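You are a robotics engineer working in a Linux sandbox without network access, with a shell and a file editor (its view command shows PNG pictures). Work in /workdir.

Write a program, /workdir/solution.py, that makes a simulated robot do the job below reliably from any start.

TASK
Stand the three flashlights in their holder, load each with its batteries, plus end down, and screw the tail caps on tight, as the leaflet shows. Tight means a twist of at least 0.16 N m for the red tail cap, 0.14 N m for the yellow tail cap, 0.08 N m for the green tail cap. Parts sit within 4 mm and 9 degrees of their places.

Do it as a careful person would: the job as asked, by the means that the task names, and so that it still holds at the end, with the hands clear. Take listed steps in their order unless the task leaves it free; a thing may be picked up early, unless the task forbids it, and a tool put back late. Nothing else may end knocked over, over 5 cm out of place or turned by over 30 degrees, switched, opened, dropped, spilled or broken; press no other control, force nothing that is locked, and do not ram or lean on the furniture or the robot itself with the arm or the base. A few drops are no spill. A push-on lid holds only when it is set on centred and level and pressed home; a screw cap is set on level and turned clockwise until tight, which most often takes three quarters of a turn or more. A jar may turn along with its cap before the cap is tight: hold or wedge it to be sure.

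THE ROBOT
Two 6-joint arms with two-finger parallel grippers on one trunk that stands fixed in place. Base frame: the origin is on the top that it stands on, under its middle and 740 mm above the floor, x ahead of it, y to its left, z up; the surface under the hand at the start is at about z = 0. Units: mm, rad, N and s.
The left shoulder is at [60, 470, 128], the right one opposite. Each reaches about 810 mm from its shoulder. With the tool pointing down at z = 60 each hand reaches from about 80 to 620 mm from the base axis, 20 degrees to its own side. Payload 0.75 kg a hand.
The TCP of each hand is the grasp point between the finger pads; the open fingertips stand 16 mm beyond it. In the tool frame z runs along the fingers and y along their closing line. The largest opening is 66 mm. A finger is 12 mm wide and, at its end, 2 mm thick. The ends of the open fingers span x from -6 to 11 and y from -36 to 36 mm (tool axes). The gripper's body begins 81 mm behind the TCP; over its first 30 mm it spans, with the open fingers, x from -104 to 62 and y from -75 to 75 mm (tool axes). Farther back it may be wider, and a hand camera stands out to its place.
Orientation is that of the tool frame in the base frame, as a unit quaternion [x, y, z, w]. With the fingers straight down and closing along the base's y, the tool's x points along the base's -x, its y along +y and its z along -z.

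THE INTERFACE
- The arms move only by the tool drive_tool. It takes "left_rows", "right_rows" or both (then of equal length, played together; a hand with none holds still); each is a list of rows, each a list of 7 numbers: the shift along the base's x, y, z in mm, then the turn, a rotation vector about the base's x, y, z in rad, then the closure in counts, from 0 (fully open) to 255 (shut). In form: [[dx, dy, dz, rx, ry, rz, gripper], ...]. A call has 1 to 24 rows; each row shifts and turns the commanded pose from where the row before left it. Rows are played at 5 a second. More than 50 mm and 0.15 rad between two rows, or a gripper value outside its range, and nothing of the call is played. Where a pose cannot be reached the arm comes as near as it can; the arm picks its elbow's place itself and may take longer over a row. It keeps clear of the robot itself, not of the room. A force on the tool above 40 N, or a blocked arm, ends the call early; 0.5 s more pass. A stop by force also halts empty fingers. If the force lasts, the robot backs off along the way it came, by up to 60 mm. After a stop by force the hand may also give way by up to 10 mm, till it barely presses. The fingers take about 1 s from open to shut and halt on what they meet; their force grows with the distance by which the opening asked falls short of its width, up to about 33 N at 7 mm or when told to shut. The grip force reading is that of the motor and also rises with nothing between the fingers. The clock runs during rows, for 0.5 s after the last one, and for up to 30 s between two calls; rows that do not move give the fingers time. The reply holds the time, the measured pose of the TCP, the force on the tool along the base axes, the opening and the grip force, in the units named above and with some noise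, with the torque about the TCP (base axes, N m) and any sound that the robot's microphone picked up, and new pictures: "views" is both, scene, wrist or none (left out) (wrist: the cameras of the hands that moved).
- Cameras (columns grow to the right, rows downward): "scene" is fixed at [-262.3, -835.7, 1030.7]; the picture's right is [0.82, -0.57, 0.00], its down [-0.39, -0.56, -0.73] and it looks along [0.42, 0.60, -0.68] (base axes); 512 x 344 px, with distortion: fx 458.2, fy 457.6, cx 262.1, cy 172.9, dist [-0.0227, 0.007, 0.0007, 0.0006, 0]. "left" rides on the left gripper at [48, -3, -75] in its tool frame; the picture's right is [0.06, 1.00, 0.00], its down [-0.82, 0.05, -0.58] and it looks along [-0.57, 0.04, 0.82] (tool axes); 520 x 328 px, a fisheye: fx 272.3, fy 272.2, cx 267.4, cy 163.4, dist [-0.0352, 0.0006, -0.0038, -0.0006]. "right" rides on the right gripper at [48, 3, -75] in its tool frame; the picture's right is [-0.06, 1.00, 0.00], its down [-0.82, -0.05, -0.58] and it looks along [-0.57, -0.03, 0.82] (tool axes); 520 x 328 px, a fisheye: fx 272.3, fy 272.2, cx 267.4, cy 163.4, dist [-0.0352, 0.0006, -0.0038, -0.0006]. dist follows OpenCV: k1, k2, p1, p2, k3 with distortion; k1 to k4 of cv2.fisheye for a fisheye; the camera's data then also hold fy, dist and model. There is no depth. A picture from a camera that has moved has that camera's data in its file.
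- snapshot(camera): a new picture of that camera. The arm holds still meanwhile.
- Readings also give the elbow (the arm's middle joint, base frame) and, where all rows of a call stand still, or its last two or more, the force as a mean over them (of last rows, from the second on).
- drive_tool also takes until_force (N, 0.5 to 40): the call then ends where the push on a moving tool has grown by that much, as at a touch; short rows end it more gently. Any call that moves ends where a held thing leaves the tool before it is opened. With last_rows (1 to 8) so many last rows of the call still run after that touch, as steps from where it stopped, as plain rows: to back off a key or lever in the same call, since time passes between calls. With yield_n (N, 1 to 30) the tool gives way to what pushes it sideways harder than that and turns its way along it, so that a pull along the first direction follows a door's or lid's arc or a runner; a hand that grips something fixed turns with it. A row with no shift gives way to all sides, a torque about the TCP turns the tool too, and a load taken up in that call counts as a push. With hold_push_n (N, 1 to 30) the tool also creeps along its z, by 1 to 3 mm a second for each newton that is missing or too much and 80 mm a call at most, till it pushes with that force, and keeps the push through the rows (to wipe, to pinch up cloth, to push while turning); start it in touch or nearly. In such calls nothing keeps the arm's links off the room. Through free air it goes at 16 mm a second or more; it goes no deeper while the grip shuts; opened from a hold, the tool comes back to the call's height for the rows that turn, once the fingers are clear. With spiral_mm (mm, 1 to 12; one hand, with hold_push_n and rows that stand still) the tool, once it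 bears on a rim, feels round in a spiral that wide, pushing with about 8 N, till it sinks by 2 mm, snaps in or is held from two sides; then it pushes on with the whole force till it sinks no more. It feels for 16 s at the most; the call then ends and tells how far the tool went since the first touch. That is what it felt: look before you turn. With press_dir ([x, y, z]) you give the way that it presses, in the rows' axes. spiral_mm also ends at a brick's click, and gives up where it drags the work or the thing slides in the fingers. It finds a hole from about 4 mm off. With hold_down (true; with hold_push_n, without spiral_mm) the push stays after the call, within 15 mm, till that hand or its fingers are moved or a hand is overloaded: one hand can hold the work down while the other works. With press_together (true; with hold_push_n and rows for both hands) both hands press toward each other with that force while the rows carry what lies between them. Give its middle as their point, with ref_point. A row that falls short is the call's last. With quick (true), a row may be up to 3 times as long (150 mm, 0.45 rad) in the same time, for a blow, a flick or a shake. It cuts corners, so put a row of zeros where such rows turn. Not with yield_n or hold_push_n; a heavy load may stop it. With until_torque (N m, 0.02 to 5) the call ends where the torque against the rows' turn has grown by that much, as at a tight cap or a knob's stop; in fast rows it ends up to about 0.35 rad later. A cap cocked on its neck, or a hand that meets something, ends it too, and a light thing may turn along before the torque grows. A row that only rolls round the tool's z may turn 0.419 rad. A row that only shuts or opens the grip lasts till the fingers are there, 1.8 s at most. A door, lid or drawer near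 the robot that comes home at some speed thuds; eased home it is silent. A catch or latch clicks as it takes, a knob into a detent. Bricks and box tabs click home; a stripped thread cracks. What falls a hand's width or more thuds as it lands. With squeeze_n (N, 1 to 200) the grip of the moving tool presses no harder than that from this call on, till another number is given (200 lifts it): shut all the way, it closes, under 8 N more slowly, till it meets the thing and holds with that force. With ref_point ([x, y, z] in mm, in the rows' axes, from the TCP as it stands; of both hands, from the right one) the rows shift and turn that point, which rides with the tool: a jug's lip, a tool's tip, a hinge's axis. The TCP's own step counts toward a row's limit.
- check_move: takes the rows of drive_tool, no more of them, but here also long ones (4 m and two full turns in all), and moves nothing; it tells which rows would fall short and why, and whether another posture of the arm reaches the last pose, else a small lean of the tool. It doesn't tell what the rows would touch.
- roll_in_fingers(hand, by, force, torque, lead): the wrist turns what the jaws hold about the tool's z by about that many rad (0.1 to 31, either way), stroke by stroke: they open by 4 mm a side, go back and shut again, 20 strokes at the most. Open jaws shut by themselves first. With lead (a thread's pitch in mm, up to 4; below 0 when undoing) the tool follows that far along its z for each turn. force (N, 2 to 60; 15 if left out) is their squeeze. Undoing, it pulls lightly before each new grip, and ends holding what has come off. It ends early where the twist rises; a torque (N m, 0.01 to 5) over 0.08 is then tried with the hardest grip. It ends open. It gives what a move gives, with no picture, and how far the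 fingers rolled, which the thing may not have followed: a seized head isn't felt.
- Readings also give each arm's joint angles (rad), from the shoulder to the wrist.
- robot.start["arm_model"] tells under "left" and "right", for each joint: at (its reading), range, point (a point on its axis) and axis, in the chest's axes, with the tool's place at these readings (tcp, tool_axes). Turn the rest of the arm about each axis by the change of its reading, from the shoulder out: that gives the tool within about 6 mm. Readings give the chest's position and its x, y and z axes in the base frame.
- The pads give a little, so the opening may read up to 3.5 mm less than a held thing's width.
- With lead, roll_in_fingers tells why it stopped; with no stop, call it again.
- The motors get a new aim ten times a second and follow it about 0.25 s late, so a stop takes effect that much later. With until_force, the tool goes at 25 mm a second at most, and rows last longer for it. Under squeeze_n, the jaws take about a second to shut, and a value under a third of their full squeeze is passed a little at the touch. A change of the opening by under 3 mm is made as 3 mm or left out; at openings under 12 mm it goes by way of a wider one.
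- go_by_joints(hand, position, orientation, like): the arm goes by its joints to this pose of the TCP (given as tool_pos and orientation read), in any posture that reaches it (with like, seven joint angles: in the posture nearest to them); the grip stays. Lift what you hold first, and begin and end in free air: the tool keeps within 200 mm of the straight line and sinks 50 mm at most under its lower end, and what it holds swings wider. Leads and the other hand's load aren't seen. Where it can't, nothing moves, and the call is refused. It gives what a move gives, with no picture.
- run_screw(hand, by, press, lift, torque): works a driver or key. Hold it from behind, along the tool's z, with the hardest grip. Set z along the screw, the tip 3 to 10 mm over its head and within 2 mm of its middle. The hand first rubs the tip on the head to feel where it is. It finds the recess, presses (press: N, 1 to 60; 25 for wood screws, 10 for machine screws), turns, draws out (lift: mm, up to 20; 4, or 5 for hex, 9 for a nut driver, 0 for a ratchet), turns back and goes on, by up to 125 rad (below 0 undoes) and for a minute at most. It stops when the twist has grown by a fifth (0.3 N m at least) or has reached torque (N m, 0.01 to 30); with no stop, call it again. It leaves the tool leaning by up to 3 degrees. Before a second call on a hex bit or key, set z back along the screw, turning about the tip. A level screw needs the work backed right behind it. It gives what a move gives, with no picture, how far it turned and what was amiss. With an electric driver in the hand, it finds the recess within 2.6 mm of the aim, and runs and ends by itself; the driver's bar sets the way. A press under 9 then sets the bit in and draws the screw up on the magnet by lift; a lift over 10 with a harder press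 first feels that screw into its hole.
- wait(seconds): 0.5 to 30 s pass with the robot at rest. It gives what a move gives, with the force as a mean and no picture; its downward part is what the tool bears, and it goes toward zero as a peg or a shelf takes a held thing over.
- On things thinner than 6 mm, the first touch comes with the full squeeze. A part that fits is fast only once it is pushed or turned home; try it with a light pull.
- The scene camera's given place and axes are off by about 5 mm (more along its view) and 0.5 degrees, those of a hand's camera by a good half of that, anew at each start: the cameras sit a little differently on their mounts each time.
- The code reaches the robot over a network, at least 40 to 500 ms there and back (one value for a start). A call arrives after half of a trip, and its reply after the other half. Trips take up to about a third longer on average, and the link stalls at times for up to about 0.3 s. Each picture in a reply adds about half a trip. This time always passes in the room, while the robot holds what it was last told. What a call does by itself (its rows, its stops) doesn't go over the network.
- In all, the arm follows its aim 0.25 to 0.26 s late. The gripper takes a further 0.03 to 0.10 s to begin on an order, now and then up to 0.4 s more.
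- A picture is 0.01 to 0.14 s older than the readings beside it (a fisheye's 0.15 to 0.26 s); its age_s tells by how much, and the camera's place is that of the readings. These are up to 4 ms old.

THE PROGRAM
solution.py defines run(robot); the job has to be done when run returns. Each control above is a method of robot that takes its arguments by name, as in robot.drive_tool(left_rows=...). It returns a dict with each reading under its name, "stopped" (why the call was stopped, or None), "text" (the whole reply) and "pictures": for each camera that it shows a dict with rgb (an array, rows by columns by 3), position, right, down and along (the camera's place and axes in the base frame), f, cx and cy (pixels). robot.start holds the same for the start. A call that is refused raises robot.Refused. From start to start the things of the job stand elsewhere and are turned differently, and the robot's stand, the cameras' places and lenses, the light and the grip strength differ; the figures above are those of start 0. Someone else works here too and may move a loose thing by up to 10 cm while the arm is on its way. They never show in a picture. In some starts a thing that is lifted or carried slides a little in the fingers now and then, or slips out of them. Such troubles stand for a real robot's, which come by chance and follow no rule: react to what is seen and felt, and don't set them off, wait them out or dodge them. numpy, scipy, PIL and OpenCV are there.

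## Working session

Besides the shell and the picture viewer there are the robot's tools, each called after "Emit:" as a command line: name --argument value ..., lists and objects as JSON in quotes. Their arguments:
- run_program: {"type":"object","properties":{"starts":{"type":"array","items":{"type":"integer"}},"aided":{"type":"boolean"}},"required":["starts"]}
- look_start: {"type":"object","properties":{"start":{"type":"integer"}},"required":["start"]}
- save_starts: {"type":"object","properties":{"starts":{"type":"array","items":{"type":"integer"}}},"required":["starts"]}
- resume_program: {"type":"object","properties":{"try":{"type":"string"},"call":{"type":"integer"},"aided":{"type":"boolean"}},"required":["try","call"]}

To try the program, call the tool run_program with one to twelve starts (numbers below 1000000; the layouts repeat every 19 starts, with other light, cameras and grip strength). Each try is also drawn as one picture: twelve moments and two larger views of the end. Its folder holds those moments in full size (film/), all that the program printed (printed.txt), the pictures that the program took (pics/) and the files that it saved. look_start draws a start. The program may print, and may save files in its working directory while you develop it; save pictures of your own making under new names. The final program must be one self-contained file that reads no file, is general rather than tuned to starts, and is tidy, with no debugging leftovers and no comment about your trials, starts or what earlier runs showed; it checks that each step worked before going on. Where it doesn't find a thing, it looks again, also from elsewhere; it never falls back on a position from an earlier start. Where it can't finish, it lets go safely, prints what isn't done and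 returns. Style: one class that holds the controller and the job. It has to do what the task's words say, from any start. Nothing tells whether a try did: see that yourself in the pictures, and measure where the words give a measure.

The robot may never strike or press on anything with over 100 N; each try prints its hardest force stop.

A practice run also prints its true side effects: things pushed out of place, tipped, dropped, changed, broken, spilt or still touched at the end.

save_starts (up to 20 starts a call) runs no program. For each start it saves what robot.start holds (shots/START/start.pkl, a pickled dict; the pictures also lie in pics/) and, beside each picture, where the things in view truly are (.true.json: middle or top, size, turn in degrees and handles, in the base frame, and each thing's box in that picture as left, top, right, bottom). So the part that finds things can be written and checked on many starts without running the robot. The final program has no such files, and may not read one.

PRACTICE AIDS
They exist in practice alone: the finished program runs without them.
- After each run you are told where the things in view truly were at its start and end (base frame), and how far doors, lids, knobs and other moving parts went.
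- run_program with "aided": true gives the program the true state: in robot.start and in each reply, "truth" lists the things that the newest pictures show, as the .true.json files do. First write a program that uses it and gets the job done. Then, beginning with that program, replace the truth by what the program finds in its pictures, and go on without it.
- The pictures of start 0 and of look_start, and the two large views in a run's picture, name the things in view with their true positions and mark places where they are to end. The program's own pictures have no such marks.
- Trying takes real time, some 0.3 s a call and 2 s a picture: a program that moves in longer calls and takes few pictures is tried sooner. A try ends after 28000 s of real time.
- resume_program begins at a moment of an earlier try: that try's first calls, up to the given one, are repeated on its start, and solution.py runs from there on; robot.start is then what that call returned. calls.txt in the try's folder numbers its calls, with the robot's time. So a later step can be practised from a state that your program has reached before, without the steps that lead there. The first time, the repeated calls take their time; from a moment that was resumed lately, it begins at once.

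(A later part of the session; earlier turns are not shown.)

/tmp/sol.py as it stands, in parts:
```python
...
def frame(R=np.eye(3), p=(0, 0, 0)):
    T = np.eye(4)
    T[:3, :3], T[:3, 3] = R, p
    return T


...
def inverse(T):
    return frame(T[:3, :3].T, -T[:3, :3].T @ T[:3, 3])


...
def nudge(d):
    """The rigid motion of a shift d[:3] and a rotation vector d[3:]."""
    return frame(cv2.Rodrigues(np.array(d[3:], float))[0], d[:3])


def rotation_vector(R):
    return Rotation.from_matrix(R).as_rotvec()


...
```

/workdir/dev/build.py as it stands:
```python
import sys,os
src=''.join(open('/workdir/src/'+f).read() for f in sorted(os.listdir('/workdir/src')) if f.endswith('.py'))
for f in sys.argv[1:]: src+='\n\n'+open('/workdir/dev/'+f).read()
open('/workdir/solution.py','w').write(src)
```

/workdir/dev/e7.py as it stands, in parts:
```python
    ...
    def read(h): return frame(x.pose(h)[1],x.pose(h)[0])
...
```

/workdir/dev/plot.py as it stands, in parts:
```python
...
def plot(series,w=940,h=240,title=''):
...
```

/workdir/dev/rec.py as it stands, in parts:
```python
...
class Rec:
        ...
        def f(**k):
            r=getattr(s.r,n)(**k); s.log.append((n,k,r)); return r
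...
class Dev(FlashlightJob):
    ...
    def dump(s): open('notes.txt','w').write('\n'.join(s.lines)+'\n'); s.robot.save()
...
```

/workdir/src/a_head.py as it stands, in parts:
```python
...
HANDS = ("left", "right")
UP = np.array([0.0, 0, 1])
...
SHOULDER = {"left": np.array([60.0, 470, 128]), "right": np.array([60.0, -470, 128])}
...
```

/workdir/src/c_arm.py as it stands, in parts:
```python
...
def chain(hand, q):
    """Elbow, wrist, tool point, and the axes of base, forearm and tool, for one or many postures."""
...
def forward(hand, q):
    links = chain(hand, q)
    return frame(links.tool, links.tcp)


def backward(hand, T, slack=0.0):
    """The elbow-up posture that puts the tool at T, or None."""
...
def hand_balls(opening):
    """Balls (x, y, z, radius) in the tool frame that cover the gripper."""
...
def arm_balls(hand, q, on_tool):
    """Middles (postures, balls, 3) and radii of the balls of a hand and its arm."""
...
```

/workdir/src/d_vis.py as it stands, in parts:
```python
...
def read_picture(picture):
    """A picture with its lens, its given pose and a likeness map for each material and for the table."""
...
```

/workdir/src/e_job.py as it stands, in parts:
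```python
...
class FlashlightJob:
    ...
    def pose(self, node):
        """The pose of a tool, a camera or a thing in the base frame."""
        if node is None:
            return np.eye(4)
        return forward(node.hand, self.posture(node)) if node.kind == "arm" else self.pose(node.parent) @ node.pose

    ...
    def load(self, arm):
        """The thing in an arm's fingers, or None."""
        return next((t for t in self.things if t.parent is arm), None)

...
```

View /workdir/v/a.png

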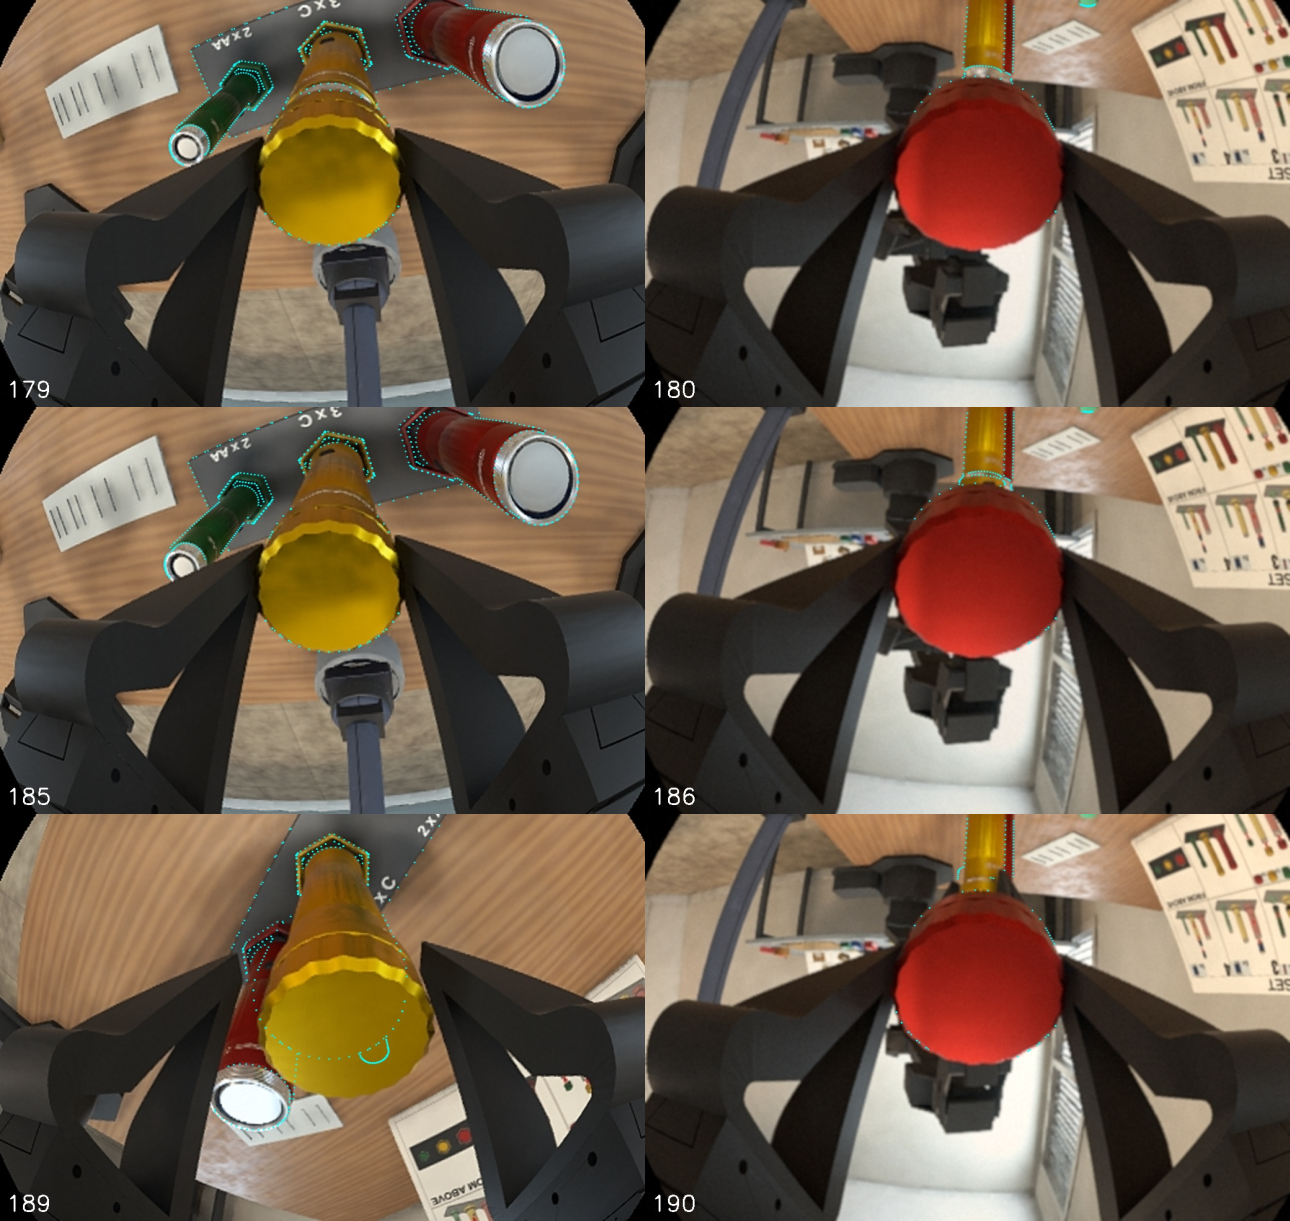

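```bash
cd /workdir && sed -n '82,103p;139,186p' runs/019_start2/notes.txt | cut -d'#' -f1 | sed 's/sd \[[^]]*\] //' | cut -c1-190
```

```text
PICK D cell 1 left 522
 70 c228 l in tool [ -2.3 -0.2 129.8] op 49.5 err [-4.7 0.4 -0.7] tilt 90 D10.91/1 <  
 71 c230 l in tool [19.2 -1.6 61.6] op 49.5 err [-4.8 0.4 -0.7] tilt 90 D10.89/0 < g1.3,1.1  
 72 c232 l in tool [30.1 -0.8 25.1] op 49.5 err [-4.7 0.3 -0.7] tilt 90 D10.80/1 < g0.8,-0.4  
 73 c236 l in tool [31.9 0. 17. ] op 32.3 err [-4.5 0.2 -0.1] tilt 90 D10.91/0 < g0.5,-0.3 g0.7,-1.0  
LINE D cell 1
 74 c241 l tip [ 2.6 -4.2 35.3] lean [ 2. -1.1] err [ 0.9 -0.7 -1.2] tilt 178 D10.85/0 < w1,286,0.24  
 75 c242 r tip [ 2.1 -4.4 35.6] lean [ 2.1 -1.1] err [ 0.6 -0.9 -1. ] tilt 178 rl0.90/1 D10.69/2 <  
 76 c244 l tip [-1.5 -0.7 16.9] lean [ 0.7 -0.2] err [ 0.1 -0.8 -1.6] tilt 179 D10.85/0 < g0.7,-0.2  
 77 c245 r tip [-1.6 -0.6 17.1] lean [ 0.7 -0.3] err [ 0.1 -0.7 -1.4] tilt 179 rl0.97/0 D10.70/1 <  
 78 c247 l tip [-1.5 -0.9 9.5] lean [ 0.3 -0.1] err [-0.1 -0.9 -1. ] tilt 179 rl0.83/3 D10.83/0 < g0.5,1.7  
 79 c248 r tip [-1.5 -0.9 9.5] lean [ 0.4 -0.1] err [-0. -0.9 -1. ] tilt 179 rl0.93/0 D10.71/0 <  
 80 c251 l tip [-1.7 -0.8 5. ] lean [ 0.4 -0.1] err [-0.2 -0.7 -0.5] tilt 179 rl0.85/0 D10.84/0 < t0.9,-0.8 t0.6,-2.6  
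 81 c252 r tip [-1.7 -0.7 5. ] lean [ 0.5 -0.1] err [-0.1 -0.7 -0.5] tilt 179 rl0.92/0 D10.74/0 <  
 82 c254 l tip [-1.3 -1.2 5.2] lean [0.5 0. ] err [ 0.2 -0.1 -1.3] tilt 179 rl0.85/1 D10.84/0 < t0.3,-2.3  
 83 c255 r tip [-1.3 -1.1 5.3] lean [0.5 0. ] err [ 0.2 -0.1 -1.2] tilt 179 rl0.96/0 D10.65/1 <  
 84 c257 l tip [-1.3 -1.5 5.8] lean [0.6 0.1] err [ 0.3 -0.4 -0.7] tilt 179 rl0.83/0 D10.83/0 < t0.4,-1.5  
 85 c258 r tip [-1.3 -1.5 5.8] lean [0.6 0.1] err [ 0.3 -0.4 -0.7] tilt 179 rl0.99/0 D10.74/0 <  
 86 c262 l tip [ 1.4 1.4 -14.9] lean [0.8 0.2] err [ 0.4 0.9 -1.5] tilt 179 rl0.52/21 rl+0.69/3 D10.79/0 < t0.3,-1.8 g0.9,1.8 g0.6,1.2  
 87 c263 r tip [ 0.2 0.1 -15.2] lean [0.8 0.1] err [-0.3 0.2 -1.7] tilt 179 rl0.96/7 D10.92/2 <  
 88 c267 r   < g1.6,1.7  
PICK D cell 2 left 604
PICK C cell 2 right 771
 121 c357 r in tool [-45.3 -3.6 125.9] op 42.2 err [-5.4 -1.8 -0.6] tilt 90 C20.80/2 <  
 122 c360 r in tool [ 4.3 -1. 59.1] op 42.2 err [-5.5 -1.8 -0.6] tilt 90 C20.82/0 < g3.9,-2.4 t1.3,-0.3  
 123 c363 r in tool [22.8 0.6 32.5] op 42.2 err [-5.4 -1.9 -0.7] tilt 90 C20.77/0 < g2.3,-0.9 t1.1,-1.0  
 124 c367 r in tool [26.9 -0.1 25.4] op 24.4 err [-4.5 -2.3 -0.7] tilt 90 C20.79/1 < g0.6,0.6 g4.2,1.1  
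LINE C cell 2
 125 c371 r tip [ 1.8 4. 26.9] lean [0.4 1.9] err [-0.7 -0.4 0.9] tilt 177 yl0.71/1 C20.93/2 < w1,247,0.05  
 126 c372 l tip [ 2.7 4.6 26.2] lean [0.4 2. ] err [0.2 0.2 0.2] tilt 177 yl0.79/1 C20.80/1 <  
 127 c374 r tip [-1. 1.1 17.9] lean [ 0.3 -0.2] err [ 0.5 -0.3 -0.1] tilt 179 yl0.88/0 C20.92/1 < g2.1,2.6  
 128 c375 l tip [-1.2 1. 17.8] lean [ 0.5 -0. ] err [ 0.4 -0.4 -0.2] tilt 179 yl0.73/1 C20.84/1 <  
 129 c377 r tip [-1.7 -1. 3.6] lean [ 0.4 -0. ] err [-0.2 -0.4 -0.4] tilt 179 yl0.81/1 C20.92/0 < g0.8,-1.7  
 130 c378 l tip [-1.7 -1. 3.3] lean [0.5 0.1] err [-0.2 0.7 0.3] tilt 179 yl0.73/0 C20.81/3 <  
 131 c382 r tip [-1.3 -0.2 6. ] lean [-0.2 -0.6] err [-0. 0.1 -0. ] tilt 179 yl0.80/1 C20.90/0 < t0.7,-3.8 t1.3,0.9 t0.6,0.8  
 132 c383 l tip [-1.3 -0.2 5.8] lean [-0.1 -0.6] err [-0. 0.1 -0.2] tilt 179 yl0.77/0 C20.86/1 <  
 133 c387 r tip [-1.1 -0.8 6.9] lean [-0.1 -0.4] err [ 0.2 -0.4 -0.1] tilt 179 yl0.87/0 C20.87/0 < t1.1,-0.5 t0.7,1.2 t0.3,1.4  
 134 c388 l tip [-1.1 -0.8 6.8] lean [-0. -0.3] err [ 0.2 -0.3 -0.2] tilt 179 yl0.74/0 C20.83/1 <  
 135 c390 r tip [-1.1 -0.1 5.3] lean [ 0.1 -0.2] err [ 0.2 -0.6 -0.7] tilt 179 yl0.78/0 C20.91/0 < t0.7,-0.4  
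 136 c391 l tip [-1.2 -0.1 5.3] lean [ 0.1 -0.1] err [ 0.2 -0.6 -0.7] tilt 179 yl0.74/0 C20.84/0 <  
 137 c397 r tip [ -3.8 -2.7 -12.8] lean [8.4 5. ] err [-0.8 -0.9 -0.1] tilt 169 yl0.49/5 yl+0.44/1 C20.58/15 C2+0.90/2 < t1.6,0.0 t1.4,-0.6 t0.6,-1.4 g3.3,-2.0 g1.2,3.7  
 138 c398 l tip [ -4.6 -3.2 -12.5] lean [8.5 5.2] err [-1.6 -1.4 0.1] tilt 169 yl0.51/30 yl+0.41/2 C20.58/2 C2+0.57/0 <  
MISHAP the C cell 2 has not gone in
LINE C cell 2
 139 c403 r tip [-2.4 1.3 38. ] lean [-1.2 0.7] err [-0.6 0.3 -1. ] tilt 179 C20.81/28 C2+0.82/0 < g0.8,-3.1 w1,232,0.03  
 140 c404 l tip [-2.5 1.3 38.6] lean [-1. 0.6] err [-0.5 0.2 -0.4] tilt 179 yl0.70/0 C20.75/0 <  
 141 c406 r tip [-0.2 0. 16.8] lean [-0.5 -0. ] err [-0. -0.3 -0.2] tilt 180 yl0.92/0 C20.81/0 < g0.6,1.6  
 142 c407 l tip [-0.2 0. 16.6] lean [-0.3 0. ] err [ 0. -0.3 -0.4] tilt 180 yl0.75/0 C20.84/1 <  
 143 c409 r tip [-0.4 -0.2 4.5] lean [-0.1 -0.1] err [-0.2 -0.6 -0.5] tilt 180 yl0.90/1 C20.82/0 < g0.6,-0.7  
 144 c410 l tip [-0.5 -0.1 4.4] lean [ 0.1 -0.2] err [-0.2 -0.6 0.4] tilt 180 yl0.81/0 C20.74/1 <  
 145 c413 r tip [ -0.9 -0. -18. ] lean [0.2 0.4] err [-0.4 0.7 -1. ] tilt 180 yl0.70/7 C20.82/2 < g0.7,-0.8 g0.5,0.9  
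 146 c414 l tip [ -0.6 -0.8 -17.6] lean [-0.4 1.9] err [-0.4 0.6 -0.7] tilt 180 yl0.71/0 C20.36/1 C2+0.72/5 <  
 147 c418 l   < g2.2,-1.7  
PICK C cell 3 right 894
 148 c421 r in tool [-44.2 -2.6 126.4] op 42.2 err [-5.2 -1.7 -0.3] tilt 90 C30.80/1 <  
 149 c424 r in tool [ 4.4 -0.1 58.4] op 42.2 err [-5.2 -1.7 -0.3] tilt 90 C30.72/1 < g5.1,0.1 g0.9,-0.8  
 150 c429 r in tool [19.7 2. 35.6] op 42.2 err [-5.1 -1.8 -0.3] tilt 90 C30.73/1 < g2.4,4.7 g2.7,3.3 t2.3,3.4 t2.0,3.3  
 151 c437 r in tool [20.1 0.3 36.5] op 23.4 err [-5.6 -2.2 0.2] tilt 90 C30.90/8 < g2.2,12.3 g2.1,12.3 g1.9,12.3 g1.9,12.3 g1.9,12.3 g29.2,-0.9  
LINE C cell 3
FORGET AA cell 1
FORGET AA cell 2
 152 c441 r tip [-23.1 57. -37.5] lean [ 3.7 14.9] err [-53.1 49.2 5.6] tilt 164 yl0.17/11 yl+0.25/1 C30.96/1 < w1,299,0.34  
 153 c442 l tip [-23.1 57. -37.5] lean [ 3.7 14.9] err [-54.1 49.2 5.6] tilt 164 yl0.00/0 yl+0.00/0 C30.26/7 C3+0.40/9 <  
FORGET holder
MISHAP the yellow flashlight is not seen where it was expected
MISHAP the holder is nowhere to be seen
MISHAP the holder is nowhere to be seen
  STOP 543 drive_tool stopped in row 12 (right hand): the held thing left the tool; the commanded pose is now the measured one | None
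MISHAP the right arm was stopped: stopped in row 12 (right hand): the held thing left the tool; the commanded pose is now the measured one
FORGET C cell 3
```

```bash
cd /workdir && cat > dev/calls.py <<'E'
import sys,pickle,os,numpy as np
src=''.join(open('/workdir/src/'+f).read() for f in sorted(os.listdir('/workdir/src')) if f.endswith('.py')); exec(src)
np.set_printoptions(suppress=True,linewidth=220,precision=1)
run,hand,a,b=sys.argv[1],sys.argv[2],int(sys.argv[3]),int(sys.argv[4])
L=pickle.load(open(f'/workdir/runs/{run}/log.pkl','rb'))
rd=lambda r:frame(Rotation.from_quat(r[hand+'_orientation']).as_matrix(),r[hand+'_tool_pos'])
cmd=rd(L[0][2]); mount=inverse(cmd)@read_picture(L[0][2]['pictures'][hand]).pose
for i,(n,k,r) in enumerate(L[:b+1]):
    for row in k.get(hand+'_rows',[]): cmd=frame(Rotation.from_rotvec(row[3:6]).as_matrix()@cmd[:3,:3],cmd[:3,3]+row[:3])
    if i>=a:
        if n=='snapshot':
            if k['camera']==hand: T=read_picture(r['pictures'][hand]).pose@inverse(mount); print(i,'snap   ',T[:3,3],'q',np.round(1000*backward(hand,T,1)))
        else:
            T=rd(r); q=backward(hand,T,1); qc=backward(hand,cmd,1)
            print(i,n[:5],len(k.get(hand+'_rows',[])),T[:3,3],'q',np.round(1000*q),'lag',None if qc is None else np.round(1000*(qc-q)),cmd[:3,3]-T[:3,3],'F',r[hand+'_contact_force'],'op',r[hand+'_opening'],r['stopped'] or '',[x for x in r['text'].split('\n') if x and not x.startswith(('left','right','chest','time','stopped'))] or '')
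    if n!='snapshot' and n!='start' and r['stopped'] and (hand+'_rows' in k or k.get('hand')==hand): cmd=rd(r)
E
python dev/calls.py 019_start2 left 246 262 | cut -c1-200;  python dev/calls.py 019_start2 right 422 441 | cut -c1-250
```

```text
246 drive 6 [320.9  60.6 230.2] q [ -601.   450.  1414. -1264.  1609.  1975.] lag [  1. -17.  36.  -2. -28.  30.] [-0.8  0.9 -3.2] F [2.2, -1.5, 0.6] op 32.3  
247 snap    [319.5  59.3 231.6] q [ -605.   449.  1412. -1267.  1609.  1970.]
249 drive 5 [320.7  60.9 227.1] q [ -600.   451.  1424. -1266.  1605.  1982.] lag [  0. -13.  27.  -2. -24.  29.] [-0.5  0.3 -2.2] F [-0.5, 0.8, -0.1] op 32.3  
250 drive 5 [321.   60.7 225.3] q [ -600.   455.  1424. -1266.  1605.  1987.] lag [  0. -17.  27.  -9. -25.  29.] [-0.4 -0.3  0.7] F [-3.2, 1.7, 0.1] op 32.3  
251 snap    [319.4  59.4 226.9] q [ -604.   454.  1421. -1268.  1607.  1982.]
253 drive 5 [321.2  60.5 225.6] q [ -600.   456.  1422. -1268.  1606.  1989.] lag [ -0. -19.  25. -11. -25.  26.] [-0.6 -0.5  2.4] F [-5.7, 4.1, -1.9] op 32.3  
254 snap    [319.9  59.  227.1] q [ -604.   456.  1418. -1270.  1607.  1983.]
256 drive 5 [321.6  60.3 226.3] q [ -600.   459.  1418. -1270.  1609.  1988.] lag [ -1. -21.  25. -10. -21.  25.] [-1.7 -0.1  3.6] F [-1.4, 1.2, 0.0] op 32.3  
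257 snap    [320.   58.6 227.8] q [ -604.   457.  1416. -1273.  1608.  1982.]
259 drive 5 [321.5  60.3 226.2] q [ -600.   458.  1420. -1270.  1608.  1987.] lag [ -1. -22.  21.  -8. -18.  24.] [-2.  -0.   4.4] F [-1.6, 0.9, -1.1] op 32.3  
260 drive 9 [320.6  60.3 214.6] q [ -601.   469.  1443. -1271.  1598.  2027.] lag [ -3. -14.  26.  -6. -26.  19.] [-1.3 -1.1 -1.2] F [-1.3, 1.9, 1.0] op 32.3  
261 drive 7 [321.2  59.8 205.9] q [ -601.   482.  1452. -1271.  1592.  2041.] lag [ -2. -14.  28.  -2. -29.  26.] [-0.7 -0.6 -2.5] F [0.6, 0.5, 1.3] op 32.3  
262 snap    [319.9  58.4 207.5] q [ -605.   480.  1451. -1274.  1591.  2035.]
422 drive 13 [ 132.3 -330.5   62.9] q [ 461. -258. 2595.  510. 1255.  654.] lag [  2.  70.   2.   9. -34. -37.] [  0.3   0.8 -11.9] F [-0.3, -1.5, 3.5] op 42.2  
423 drive 5 [ 137.3 -327.2   62.1] q [ 470. -236. 2576.  509. 1248.  653.] lag [ -1.  63.  -8.  11. -32. -38.] [ 3.9  2.7 -9.8] F [-3.8, -3.1, 1.7] op 42.2  
424 snap    [ 138.7 -327.2   61.8] q [ 465. -231. 2573.  509. 1249.  647.]
425 drive 10 [ 135.8 -329.4   35.6] q [ 465. -153. 2622.  531. 1134.  577.] lag [  2.  90.   1.  18. -53. -44.] [  0.1   0.7 -16.2] F [0.7, -0.4, 3.8] op 42.2  
426 drive 5 [ 135.5 -329.5   34.1] q [ 466. -141. 2620.  531. 1132.  576.] lag [  4. 104. -10.  26. -73. -53.] [  5.9   4.2 -18.8] F [-3.6, -2.3, 1.9] op 42.2  
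427 drive 5 [ 135.9 -329.3   34.2] q [ 466. -140. 2618.  531. 1133.  577.] lag [  7. 111.  -9.  33. -92. -57.] [  7.4   5.4 -21.6] F [-3.0, -2.2, 1.6] op 42.2  
428 drive 5 [ 136.1 -329.1   34.1] q [ 468. -140. 2618.  531. 1131.  578.] lag [   9.  121.   -9.   38. -108.  -63.] [  8.8   6.4 -24.3] F [-1.1, -1.9, 2.0] op 42.2  
429 snap    [ 137.7 -329.5   33.9] q [ 460. -135. 2615.  530. 1133.  572.]
430 drive 8 [ 136.3 -329.    34.1] q [ 466. -140. 2619.  532. 1131.  577.] lag [  10.  173.    9.   54. -164.  -97.] [  6.1   3.9 -38. ] F [-2.4, -2.2, 2.9] op 42.2  
431 drive 8 [ 136.4 -329.    34.1] q [ 466. -140. 2618.  532. 1131.  577.] lag [  12.  225.   17.   70. -221. -130.] [  6.2   2.4 -50.9] F [-2.5, -1.2, 1.7] op 42.2  
432 drive 8 [ 136.6 -328.9   34.1] q [ 466. -139. 2617.  532. 1131.  577.] lag [  14.  276.   26.   87. -278. -163.] [  5.5  -0.  -63.8] F [-1.9, -1.4, 2.7] op 42.2  
433 drive 8 [ 136.7 -329.    34.1] q [ 465. -139. 2617.  532. 1131.  577.] lag [  17.  327.   35.  103. -335. -195.] [  4.2  -3.2 -76.4] F [-2.1, -0.6, 1.0] op 42.2  
434 drive 8 [ 136.7 -329.    34.1] q [ 465. -139. 2617.  532. 1131.  577.] lag [  19.  377.   44.  119. -392. -228.] [  2.3  -7.3 -88.8] F [-1.0, -0.3, 2.5] op 42.2  
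435 drive 2 [ 136.7 -328.7   34.1] q [ 466. -139. 2617.  533. 1131.  577.] lag [  18.  377.   44.  119. -392. -228.] [  2.3  -7.6 -88.8] F [-0.1, 0.0, 0.9] op 23.4  
436 drive 10 [ 155.3 -306.4   79.1] q [ 474. -223. 2498.  563. 1279.  647.] lag [  10.  271.   87.   53. -341. -189.] [  5.6  -5.5 -83.4] F [1.3, 0.8, -4.9] op 23.4  
437 snap    [ 156.6 -306.6   79.2] q [ 469. -218. 2494.  562. 1282.  643.]
438 drive 17 [ 359.2 -136.3  177. ] q [ 911.   86. 1685. -188. 1026.  817.] lag [  19.   71.  211. -166. -293.  195.] [  4.   -4.9 -81.1] F [-3.9, -4.5, -0.7] op 23.4  
439 drive 17 [282.9  20.9 210.8] q [1252.  226. 1487. -402.  833.  536.] lag [  49.   84.  236. -300. -293.  375.] [-16.2   7.2 -95.7] F [0.7, -18.9, 7.1] op 23.4  
440 drive 0 [280.6  23.2 211.1] q [1258.  229. 1483. -404.  832.  535.] lag [  43.   82.  239. -298. -292.  376.] [-13.9   4.9 -96. ] F [2.4, -16.2, 8.4] op 23.4  
441 snap    [279.2  22.3 210.6] q [1260.  225. 1490. -404.  829.  539.]
```

```bash
cd /workdir && cat > dev/m1.py <<'E'
import sys,pickle,os,numpy as np
src=''.join(open('/workdir/src/'+f).read() for f in sorted(os.listdir('/workdir/src')) if f.endswith('.py')); exec(src)
np.set_printoptions(suppress=True,linewidth=220,precision=2)
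for run in ('019_start2','019_start7','019_start9'):
  L=pickle.load(open(f'/workdir/runs/{run}/log.pkl','rb'))
  for hand in HANDS:
    rd=lambda r:frame(Rotation.from_quat(r[hand+'_orientation']).as_matrix(),r[hand+'_tool_pos'])
    P=lambda p:frame(Rotation.from_matrix(np.column_stack([p['right'],p['down'],p['along']])).as_matrix(),p['position'])
    m0=inverse(rd(L[0][2]))@P(L[0][2]['pictures'][hand]); D=[];B=[];J=[]; last=None
    for n,k,r in L:
        if n=='snapshot':
            if k['camera']==hand:
                T=P(r['pictures'][hand])@inverse(m0); d=inverse(rd(last))@T
                D.append([*d[:3,3],*(1000*rotation_vector(d[:3,:3]))]); B.append([*(T[:3,3]-rd(last)[:3,3]),*(1000*rotation_vector(T[:3,:3]@rd(last)[:3,:3].T))]); J.append(1000*(backward(hand,T,1)-backward(hand,rd(last),1)))
        else: last=r
    mad=lambda X:1.48*np.median(np.abs(X-np.median(X,0)),0)
    print(run,hand,len(D),'m0',m0[:3,3]); 
    for nm,X in (('tool',D),('base',B),('joint',J)): X=np.array(X); print('   ',nm,np.median(X,0),mad(X))
L=pickle.load(open(f'/workdir/runs/019_start2/log.pkl','rb'))
print({k:v for k,v in L[424][2].items() if k not in('pictures','truth')}, {k:v for k,v in L[424][2]['pictures']['right'].items() if k!='rgb'})
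print(L[430][2]['right_joint angles'],[ (j['at'],j['range']) for j in L[0][2]['arm_model']['right']['joints']] if 'joints' in L[0][2]['arm_model']['right'] else L[0][2]['arm_model']['right'])
E
python dev/m1.py | cut -c1-900
```

```text
019_start2 left 187 m0 [ 48.91  -3.29 -76.04]
    tool [-1.21 -0.26  0.21  2.48 -1.46  0.28] [0.64 0.38 0.34 1.21 1.27 0.98]
    base [-0.43 -0.86  0.44 -0.84  1.04 -1.25] [0.95 0.58 0.79 1.22 2.39 1.43]
    joint [-0.33  0.95 -2.7  -1.99 -0.42  0.19] [2.39 2.08 3.17 2.09 2.72 4.43]
019_start2 right 170 m0 [ 47.49   1.7  -73.84]
    tool [ 1.08  0.5  -0.33 -0.92  0.2   1.11] [0.79 0.61 0.57 0.98 1.31 0.8 ]
    base [-0.78 -1.03 -0.22  0.95  1.3  -0.59] [0.59 0.86 0.43 0.85 0.89 0.85]
    joint [-0.34 -3.61  5.68  1.29 -0.46  0.32] [4.37 3.   3.79 1.27 2.41 5.48]
019_start7 left 114 m0 [ 47.56  -2.14 -76.34]
    tool [-0.39 -0.09 -0.14 -4.03 -1.84  0.89] [0.59 0.49 0.23 2.38 0.87 1.27]
    base [-0.1   0.33  0.5  -1.35 -2.6   2.51] [0.43 0.33 0.42 2.14 1.27 2.62]
    joint [-0.2  -3.1   1.64  1.47 -3.98  0.21] [1.76 4.13 4.87 2.13 4.35 4.27]
019_start7 right 107 m0 [ 48.79   3.41 -73.84]
    tool [-0.4   0.33  0.17 -3.43  2.79  0.88] [0.87 0.51 0.42 1.59 1.38 1.09]
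    base [-0.71  0.13 -0.15 -2.46  1.67  1.43] [0.71 0.62 0.21 3.08 2.1  2.68]
    joint [ 0.81  1.1  -2.44 -1.12  3.14  2.63] [2.63 3.03 5.49 3.97 3.77 4.26]
019_start9 left 159 m0 [ 46.36  -2.63 -76.85]
    tool [ 0.56  0.39  0.32  1.49 -1.33  0.01] [0.8  0.43 0.44 0.87 0.94 1.02]
    base [ 0.5  -0.08 -0.2  -0.8   0.19 -0.42] [0.9  0.69 0.34 1.2  1.56 1.37]
    joint [ 1.68 -0.21  1.58 -0.91 -1.75  1.16] [4.06 4.16 2.89 1.47 3.14 3.74]
019_start9 right 132 m0 [ 47.72   4.25 -73.44]
    tool [ 0.17 -0.74 -0.01 -0.75  0.05 -1.65] [1.61 0.97 0.27 1.05 0.93 0.88]
    base [ 0.41  0.74 -0.2   0.46 -0.02  1.52] [1.06 1.1  0.43 1.22 1.18 0.94]
    joint [ 0.44  1.47 -0.53  0.43  0.79 -0.48] [3.32 4.57 6.76 1.22 2.89 4.41]
{'stopped': None, 'text': 'taken', 'taken': ''} {'position': array([ 143.2, -327.5,  149.5]), 'right': array([ 0.48,  0.87, -0.04]), 'down': array([ 0.87, -0.48, -0.01]), 'along': array([-0.02, -0.03, -1.  ]), 'f': 272.3, 'cx': 267.4, 'cy': 163.4, 'fy': 272.2, 'dist': array([-0.04,  0.  , -0.  , -0.  ]), 'model': 'fisheye', 'age_s': 0.214}
[0.466, -0.14, 0.0, 2.618, 0.532, 1.133, 0.576] {'at': [0.92834, 0.42813, 0.0, 0.94824, 0.0007, 1.77692, 0.92537], 'range': [[-3.05433, 3.05433], [-1.81514, 1.22173], [0.0, 0.0], [0.03491, 3.10669], [-3.05433, 3.05433], [-1.8326, 2.19911], [-3.05433, 3.05433]], 'point': [[60.0, -470.0, -48.0], [60.0, -470.0, 0.0], [60.0, -470.0, 0.0], [167.1, -326.9, 248.2], [284.7, -169.8, 286.9], [343.5, -91.3, 306.2], [342.7, -92.2, 201.4]], 'axis': [[0.0, 0.0, 1.0], [-0.8006, 0.5992, 0.0], [0.0, 0.0, 0.0], [-0.8006, 0.5992, 0.0], [0.5879, 0.7855, 0.1932], [-0.8007, 0.5991, 0.0007], [-0.0076, -0.0089, -0.9999]], 'slides': [False, False, False, False, False, False, False], 'tcp': [342.0, -93.0, 106.4], 'tool_axes': [[-1.0, -0.0022, 0.0068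], [-0.0023, 1.0, -0.0089], [-0.0068, -0.0089, -0.9999]]}
```

```bash
cd /workdir && cat > dev/m2.py <<'E'
import sys,pickle,os,numpy as np
from scipy.optimize import least_squares
src=''.join(open('/workdir/src/'+f).read() for f in sorted(os.listdir('/workdir/src')) if f.endswith('.py')); exec(src)
np.set_printoptions(suppress=True,linewidth=220,precision=2)
for run in ('019_start2','019_start7','019_start9'):
  L=pickle.load(open(f'/workdir/runs/{run}/log.pkl','rb'))
  for hand in HANDS:
    rd=lambda r:frame(Rotation.from_quat(r[hand+'_orientation']).as_matrix(),r[hand+'_tool_pos'])
    P=lambda p:frame(Rotation.from_matrix(np.column_stack([p['right'],p['down'],p['along']])).as_matrix(),p['position'])
    m0=inverse(rd(L[0][2]))@P(L[0][2]['pictures'][hand]); S=[]; last=None; creep=[]; moved=False
    for n,k,r in L:
        if n=='snapshot':
            if k['camera']==hand: S.append((rd(last),P(r['pictures'][hand]),np.delete(last[hand+'_joint angles'],2)))
        else:
            mine=hand+'_rows' in k or k.get('hand')==hand
            if moved and not mine: creep.append(np.subtract(r[hand+'_tool_pos'],last[hand+'_tool_pos']))
            last=r; moved=mine
    def res(x,joint=False):
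        out=[]
        for T,C,q in S:
            d=inverse(nudge(x[:6])@(forward(hand,q) if joint else T)@nudge(x[6:])@m0)@C; d=m0@d@inverse(m0); out+=[*d[:3,3],*(200*rotation_vector(d[:3,:3]))]
        return np.array(out)
    for joint in (False,True):
        f=least_squares(res,np.zeros(12),args=(joint,),loss='soft_l1',f_scale=0.3); r=f.fun.reshape(-1,6)
        print(run,hand,joint,'A',f.x[:3],f.x[3:6]*1000,'M',f.x[6:9],f.x[9:]*1000,'res',1.48*np.median(np.abs(r),0))
    print('   creep',np.percentile(np.linalg.norm(creep,axis=1),[25,50,75,90]))
E
python dev/m2.py | cut -c1-250
```

```text
Still running in the background as job /tmp/bash_jobs.1000/8b3e2ad50bb7 (pid 5290).
```

```bash
cd /workdir && kill -- -$(cat /tmp/bash_jobs.1000/8b3e2ad50bb7/pid); sed -i 's/f=least_squares(res,np.zeros(12),args=(joint,),loss=.soft_l1.,f_scale=0.3); r=f.fun.reshape(-1,6)/r0=res(np.zeros(12),joint); J=np.array([(res(e*1e-3,joint)-r0)\/1e-3 for e in np.eye(12)]).T; f=Bag(x=np.linalg.lstsq(J,-r0,rcond=None)[0]); r=(r0+J@f.x).reshape(-1,6)/' dev/m2.py && timeout 200 python dev/m2.py | cut -c1-250
```

```text
019_start2 left False A [-0.98 -0.09  1.13] [0.59 0.75 0.09] M [-0.86  0.23  1.13] [ 2.24 -2.    0.48] res [0.18 0.2  0.2  0.18 0.2  0.17]
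019_start2 left True A [  50.83 -762.25    2.11] [-237.69    8.54  109.83] M [ -5.68 -32.66 -87.39] [ 16.46 -83.75  87.96] res [ 69.4  151.63  41.33  96.78  16.52 362.96]
   creep [0.65 0.96 1.28 1.96]
019_start2 right False A [ 0.03 -0.88 -1.29] [ 0.4   0.66 -0.15] M [ 0.1   1.11 -1.49] [-0.62  0.06  0.8 ] res [0.19 0.16 0.22 0.16 0.19 0.14]
019_start2 right True A [-0.02 -0.89 -1.08] [0.66 0.7  0.05] M [ 0.03  1.12 -1.35] [-0.49 -0.85  1.71] res [0.3  0.26 0.33 0.19 0.17 0.22]
   creep [0.44 0.58 1.4  1.69]
019_start7 left False A [0.49 0.28 0.97] [-0.88 -0.71  1.05] M [-0.11 -0.44  0.84] [-3.05 -1.24  1.35] res [0.24 0.23 0.19 0.29 0.16 0.17]
019_start7 left True A [ -16.34 -620.52   -8.74] [ -11.79   -5.27 -267.34] M [ 22.44  45.4  -19.6 ] [-19.3   12.83  -4.18] res [ 95.15 176.01  37.45  56.5    3.   320.43]
   creep [0.48 0.81 1.13 1.84]
019_start7 right False A [-1.09 -0.06 -1.71] [-0.8  -0.33  0.77] M [-1.01 -0.33 -1.27] [-3.13  2.36  1.48] res [0.21 0.22 0.17 0.22 0.21 0.2 ]
019_start7 right True A [-1.12 -0.09 -1.59] [-0.81 -0.34  0.91] M [-1.1  -0.33 -1.15] [-3.33  1.51  2.14] res [0.25 0.29 0.3  0.33 0.14 0.18]
   creep [0.62 1.08 1.53 1.77]
019_start9 left False A [0.87 0.43 1.35] [ 0.32  0.18 -0.02] M [ 1.07 -0.36  1.54] [ 1.51 -1.53  0.06] res [0.15 0.16 0.2  0.17 0.19 0.18]
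019_start9 left True A [ -37.67 -484.24 -152.33] [-159.6    93.24  -99.04] M [  22.91  -28.35 -262.61] [11.92  2.9  18.26] res [118.8  190.74  60.25 102.2   32.45 391.93]
   creep [0.6  0.8  1.44 2.15]
019_start9 right False A [-0.23  1.46 -1.74] [ 0.35 -0.09 -0.09] M [-0.08 -1.27 -1.86] [-0.8   0.11 -1.71] res [0.2  0.17 0.15 0.21 0.2  0.16]
019_start9 right True A [-0.27  1.49 -1.74] [ 0.38 -0.04 -0.14] M [-0.16 -1.27 -1.84] [-0.88 -0.67 -0.86] res [0.27 0.25 0.31 0.17 0.19 0.18]
   creep [0.66 1.   1.2  1.45]bash: kill: (-5290) - No such process
```

```bash
cd /workdir && cat > dev/x4.py <<'E'
import pickle
def run(robot):
    rng=np.random.default_rng(1); out=[]; hand='right'
    T0=frame(Rotation.from_quat(robot.start[hand+'_orientation']).as_matrix(),robot.start[hand+'_tool_pos']); q0=backward(hand,T0,1)
    def probe(q):
        rows=[]; T=T0
        for qq in np.linspace(q0,q,7)[1:]:
            U=forward(hand,qq); rows.append([*(U[:3,3]-T[:3,3]).tolist(),*rotation_vector(U[:3,:3]@T[:3,:3].T).tolist(),0]); T=U
        try: r=robot.check_move(right_rows=rows)
        except robot.Refused as e: return 'refused '+str(e)
        return r['text']
    for q in ([.466,-.16,2.60,.53,1.15,.577],[.466,-.14,2.618,.53,1.13,.577],[.466,-.10,2.63,.54,1.08,.55],[.466,-.05,2.64,.55,1.0,.53]):
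        print(q,forward(hand,q)[:3,3].round(),probe(np.array(q))[:600])
    n=0
    while n<500:
        q=np.array([rng.uniform(-0.2,1.7),rng.uniform(-0.9,0.6),rng.uniform(2.0,2.95),rng.uniform(-1.5,1.5),rng.uniform(0.2,2.1),rng.uniform(-2.9,2.9)])
        T=forward(hand,q)
        if T[2,3]<15 or T[2,3]>260 or T[2,2]>-0.3 or T[0,3]<20: continue
        n+=1; out.append((q,probe(q)))
    pickle.dump(out,open('probe.pkl','wb'))
E
python dev/build.py x4.py
```

```text
(no output)
```

Emit:
run_program --starts '[2]' --aided true

```text
start 2: the program ran to its end; ended at 221 s after 504 calls; force stops 0; side effects: none; picture: runs/020_start2/film.png
truly, at the start (base frame, mm): flashlight holder middle [310.0, -28.0, 14.0], turned -89.0 degrees; red flashlight middle [446.0, -83.0, 84.0], turned -178.0 degrees; d cell middle [268.0, 211.0, 22.0], turned -88.0 degrees; d cell middle [270.0, 152.0, 22.0], turned -88.0 degrees; yellow flashlight middle [459.0, 238.0, 98.0], turned -127.0 degrees; c cell middle [166.0, -231.0, 18.0], turned -113.0 degrees; c cell middle [146.0, -278.0, 18.0], turned -113.0 degrees; c cell middle [126.0, -326.0, 18.0], turned -113.0 degrees; green flashlight middle [446.0, 73.0, 73.0], turned -131.0 degrees; penlight cell middle [265.0, 300.0, 12.0], turned -88.0 degrees; penlight cell middle [266.0, 261.0, 12.0], turned -88.0 degrees; red tail cap middle [99.0, 232.0, 12.0], turned 48.0 degrees; yellow tail cap middle [192.0, -31.0, 12.0], turned 40.0 degrees; green tail cap middle [418.0, -298.0, 12.0], turned 36.0 degrees; battery rest middle [268.0, 221.0, 4.0], turned -88.0 degrees; flashlight leaflet middle [629.0, -41.0, 133.0], turned -93.0 degrees
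truly, at the end (base frame, mm): flashlight holder middle [310.0, -28.0, 14.0], turned -89.0 degrees; red flashlight middle [446.0, -83.0, 84.0], turned -178.0 degrees; d cell middle [268.0, 211.0, 22.0], turned -88.0 degrees; d cell middle [270.0, 152.0, 22.0], turned -88.0 degrees; yellow flashlight middle [459.0, 238.0, 98.0], turned -127.0 degrees; c cell middle [166.0, -231.0, 18.0], turned -113.0 degrees; c cell middle [146.0, -278.0, 18.0], turned -113.0 degrees; c cell middle [126.0, -326.0, 18.0], turned -113.0 degrees; green flashlight middle [446.0, 73.0, 73.0], turned -131.0 degrees; penlight cell middle [265.0, 300.0, 12.0], turned -88.0 degrees; penlight cell middle [266.0, 261.0, 12.0], turned -88.0 degrees; red tail cap middle [99.0, 232.0, 12.0], turned 48.0 degrees; yellow tail cap middle [192.0, -31.0, 12.0], turned 40.0 degrees; green tail cap middle [418.0, -298.0, 12.0], turned 36.0 degrees; battery rest middle [268.0, 221.0, 4.0], turned -88.0 degrees; flashlight leaflet middle [629.0, -41.0, 133.0], turned -93.0 degrees
[0.466, -0.16, 2.6, 0.53, 1.15, 0.577] [ 141. -326.   41.] right hand would fall short: row 6 (row 6: the arm would meet the robot's body; short by 6.0 mm and 0.017 rad; no clear posture reaches the last pose from here; it does with the tool turned by [-0.192, 0.087, 0.14] rad about the base axes)
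[0.466, -0.14, 2.618, 0.53, 1.13, 0.577] [ 137. -329.   34.] right hand would fall short: row 6 (row 6: the arm would meet the robot's body; short by 12.0 mm and 0.017 rad; no clear posture reaches the last pose from here; it does with the tool turned by [-0.192, 0.087, 0.14] rad about the base axes)
[0.466, -0.1, 2.63, 0.54, 1.08, 0.55] [ 137. -330.   23.] right hand would fall short: row 6 (row 6: the arm would meet the robot's body; short by 17.0 mm and 0.035 rad; no clear posture reaches the last pose from here; it does with the tool turned by [-0.384, 0.192, 0.297] rad about the base axes)
[0.466, -0.05, 2.64, 0.55, 1.0, 0.53] [ 142. -330.    8.] right hand would fall short: row 6 (row 6: the arm would meet the robot's body; short by 17.0 mm and 0.035 rad; no clear posture reaches the last pose from here; it does with the tool turned by [-0.192, 0.105, 0.14] rad about the base axes)
```

```bash
cd /workdir && cat > dev/m3.py <<'E'
import sys,pickle,os,re,numpy as np, collections
src=''.join(open('/workdir/src/'+f).read() for f in sorted(os.listdir('/workdir/src')) if f.endswith('.py')); exec(src)
np.set_printoptions(suppress=True,linewidth=220,precision=2)
D=pickle.load(open('/workdir/runs/020_start2/probe.pkl','rb'))
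print(collections.Counter(re.sub(r'[-\d.]+','#',t)[:95] for q,t in D).most_common(8))
q=np.array([d[0] for d in D]); bad=np.array(['row 6' in t and 'body' in t for _,t in D]); ok=np.array(['short' not in t and 'refused' not in t for _,t in D])
L=chain('right',q); S=SHOULDER['right']
w=L.wrist-S; wr=np.hypot(w[:,0],w[:,1])
P,r=arm_balls('right',q,hand_balls(66)); n=len(hand_balls(66))
col=np.clip(P[:,:n],S*[1,1,0],S+60*UP); g=(np.linalg.norm(P[:,:n]-col,axis=-1)-75-r[:n]).min(1)
import matplotlib; matplotlib.use('Agg'); import matplotlib.pyplot as plt
f,a=plt.subplots(1,3,figsize=(15,5))
for m,c in ((ok,'g'),(bad,'r'),(~ok&~bad,'k')):
    a[0].plot(wr[m],w[m,2],c+'.'); a[1].plot(q[m,2],g[m],c+'.'); a[2].plot(q[m,2],q[m,1],c+'.')
a[0].set_title('wrist r,z'); a[1].set_title('q3, column gap'); a[2].set_title('q3,q2')
for x in a: x.grid()
plt.tight_layout(); plt.savefig('/workdir/v/a.png',dpi=80)
E
python dev/m3.py
```

```text
[('every row is in reach', 416), ("right hand would fall short: row # (row #: the arm would meet the robot's body; short by # mm a", 69), ("right hand would fall short: row #, # (row #: the arm would meet the robot's body; short by # m", 15)]Traceback (most recent call last):
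  File "/workdir/dev/m3.py", line 11, in <module>
    import matplotlib; matplotlib.use('Agg'); import matplotlib.pyplot as plt
    ^^^^^^^^^^^^^^^^^
ModuleNotFoundError: No module named 'matplotlib'
```

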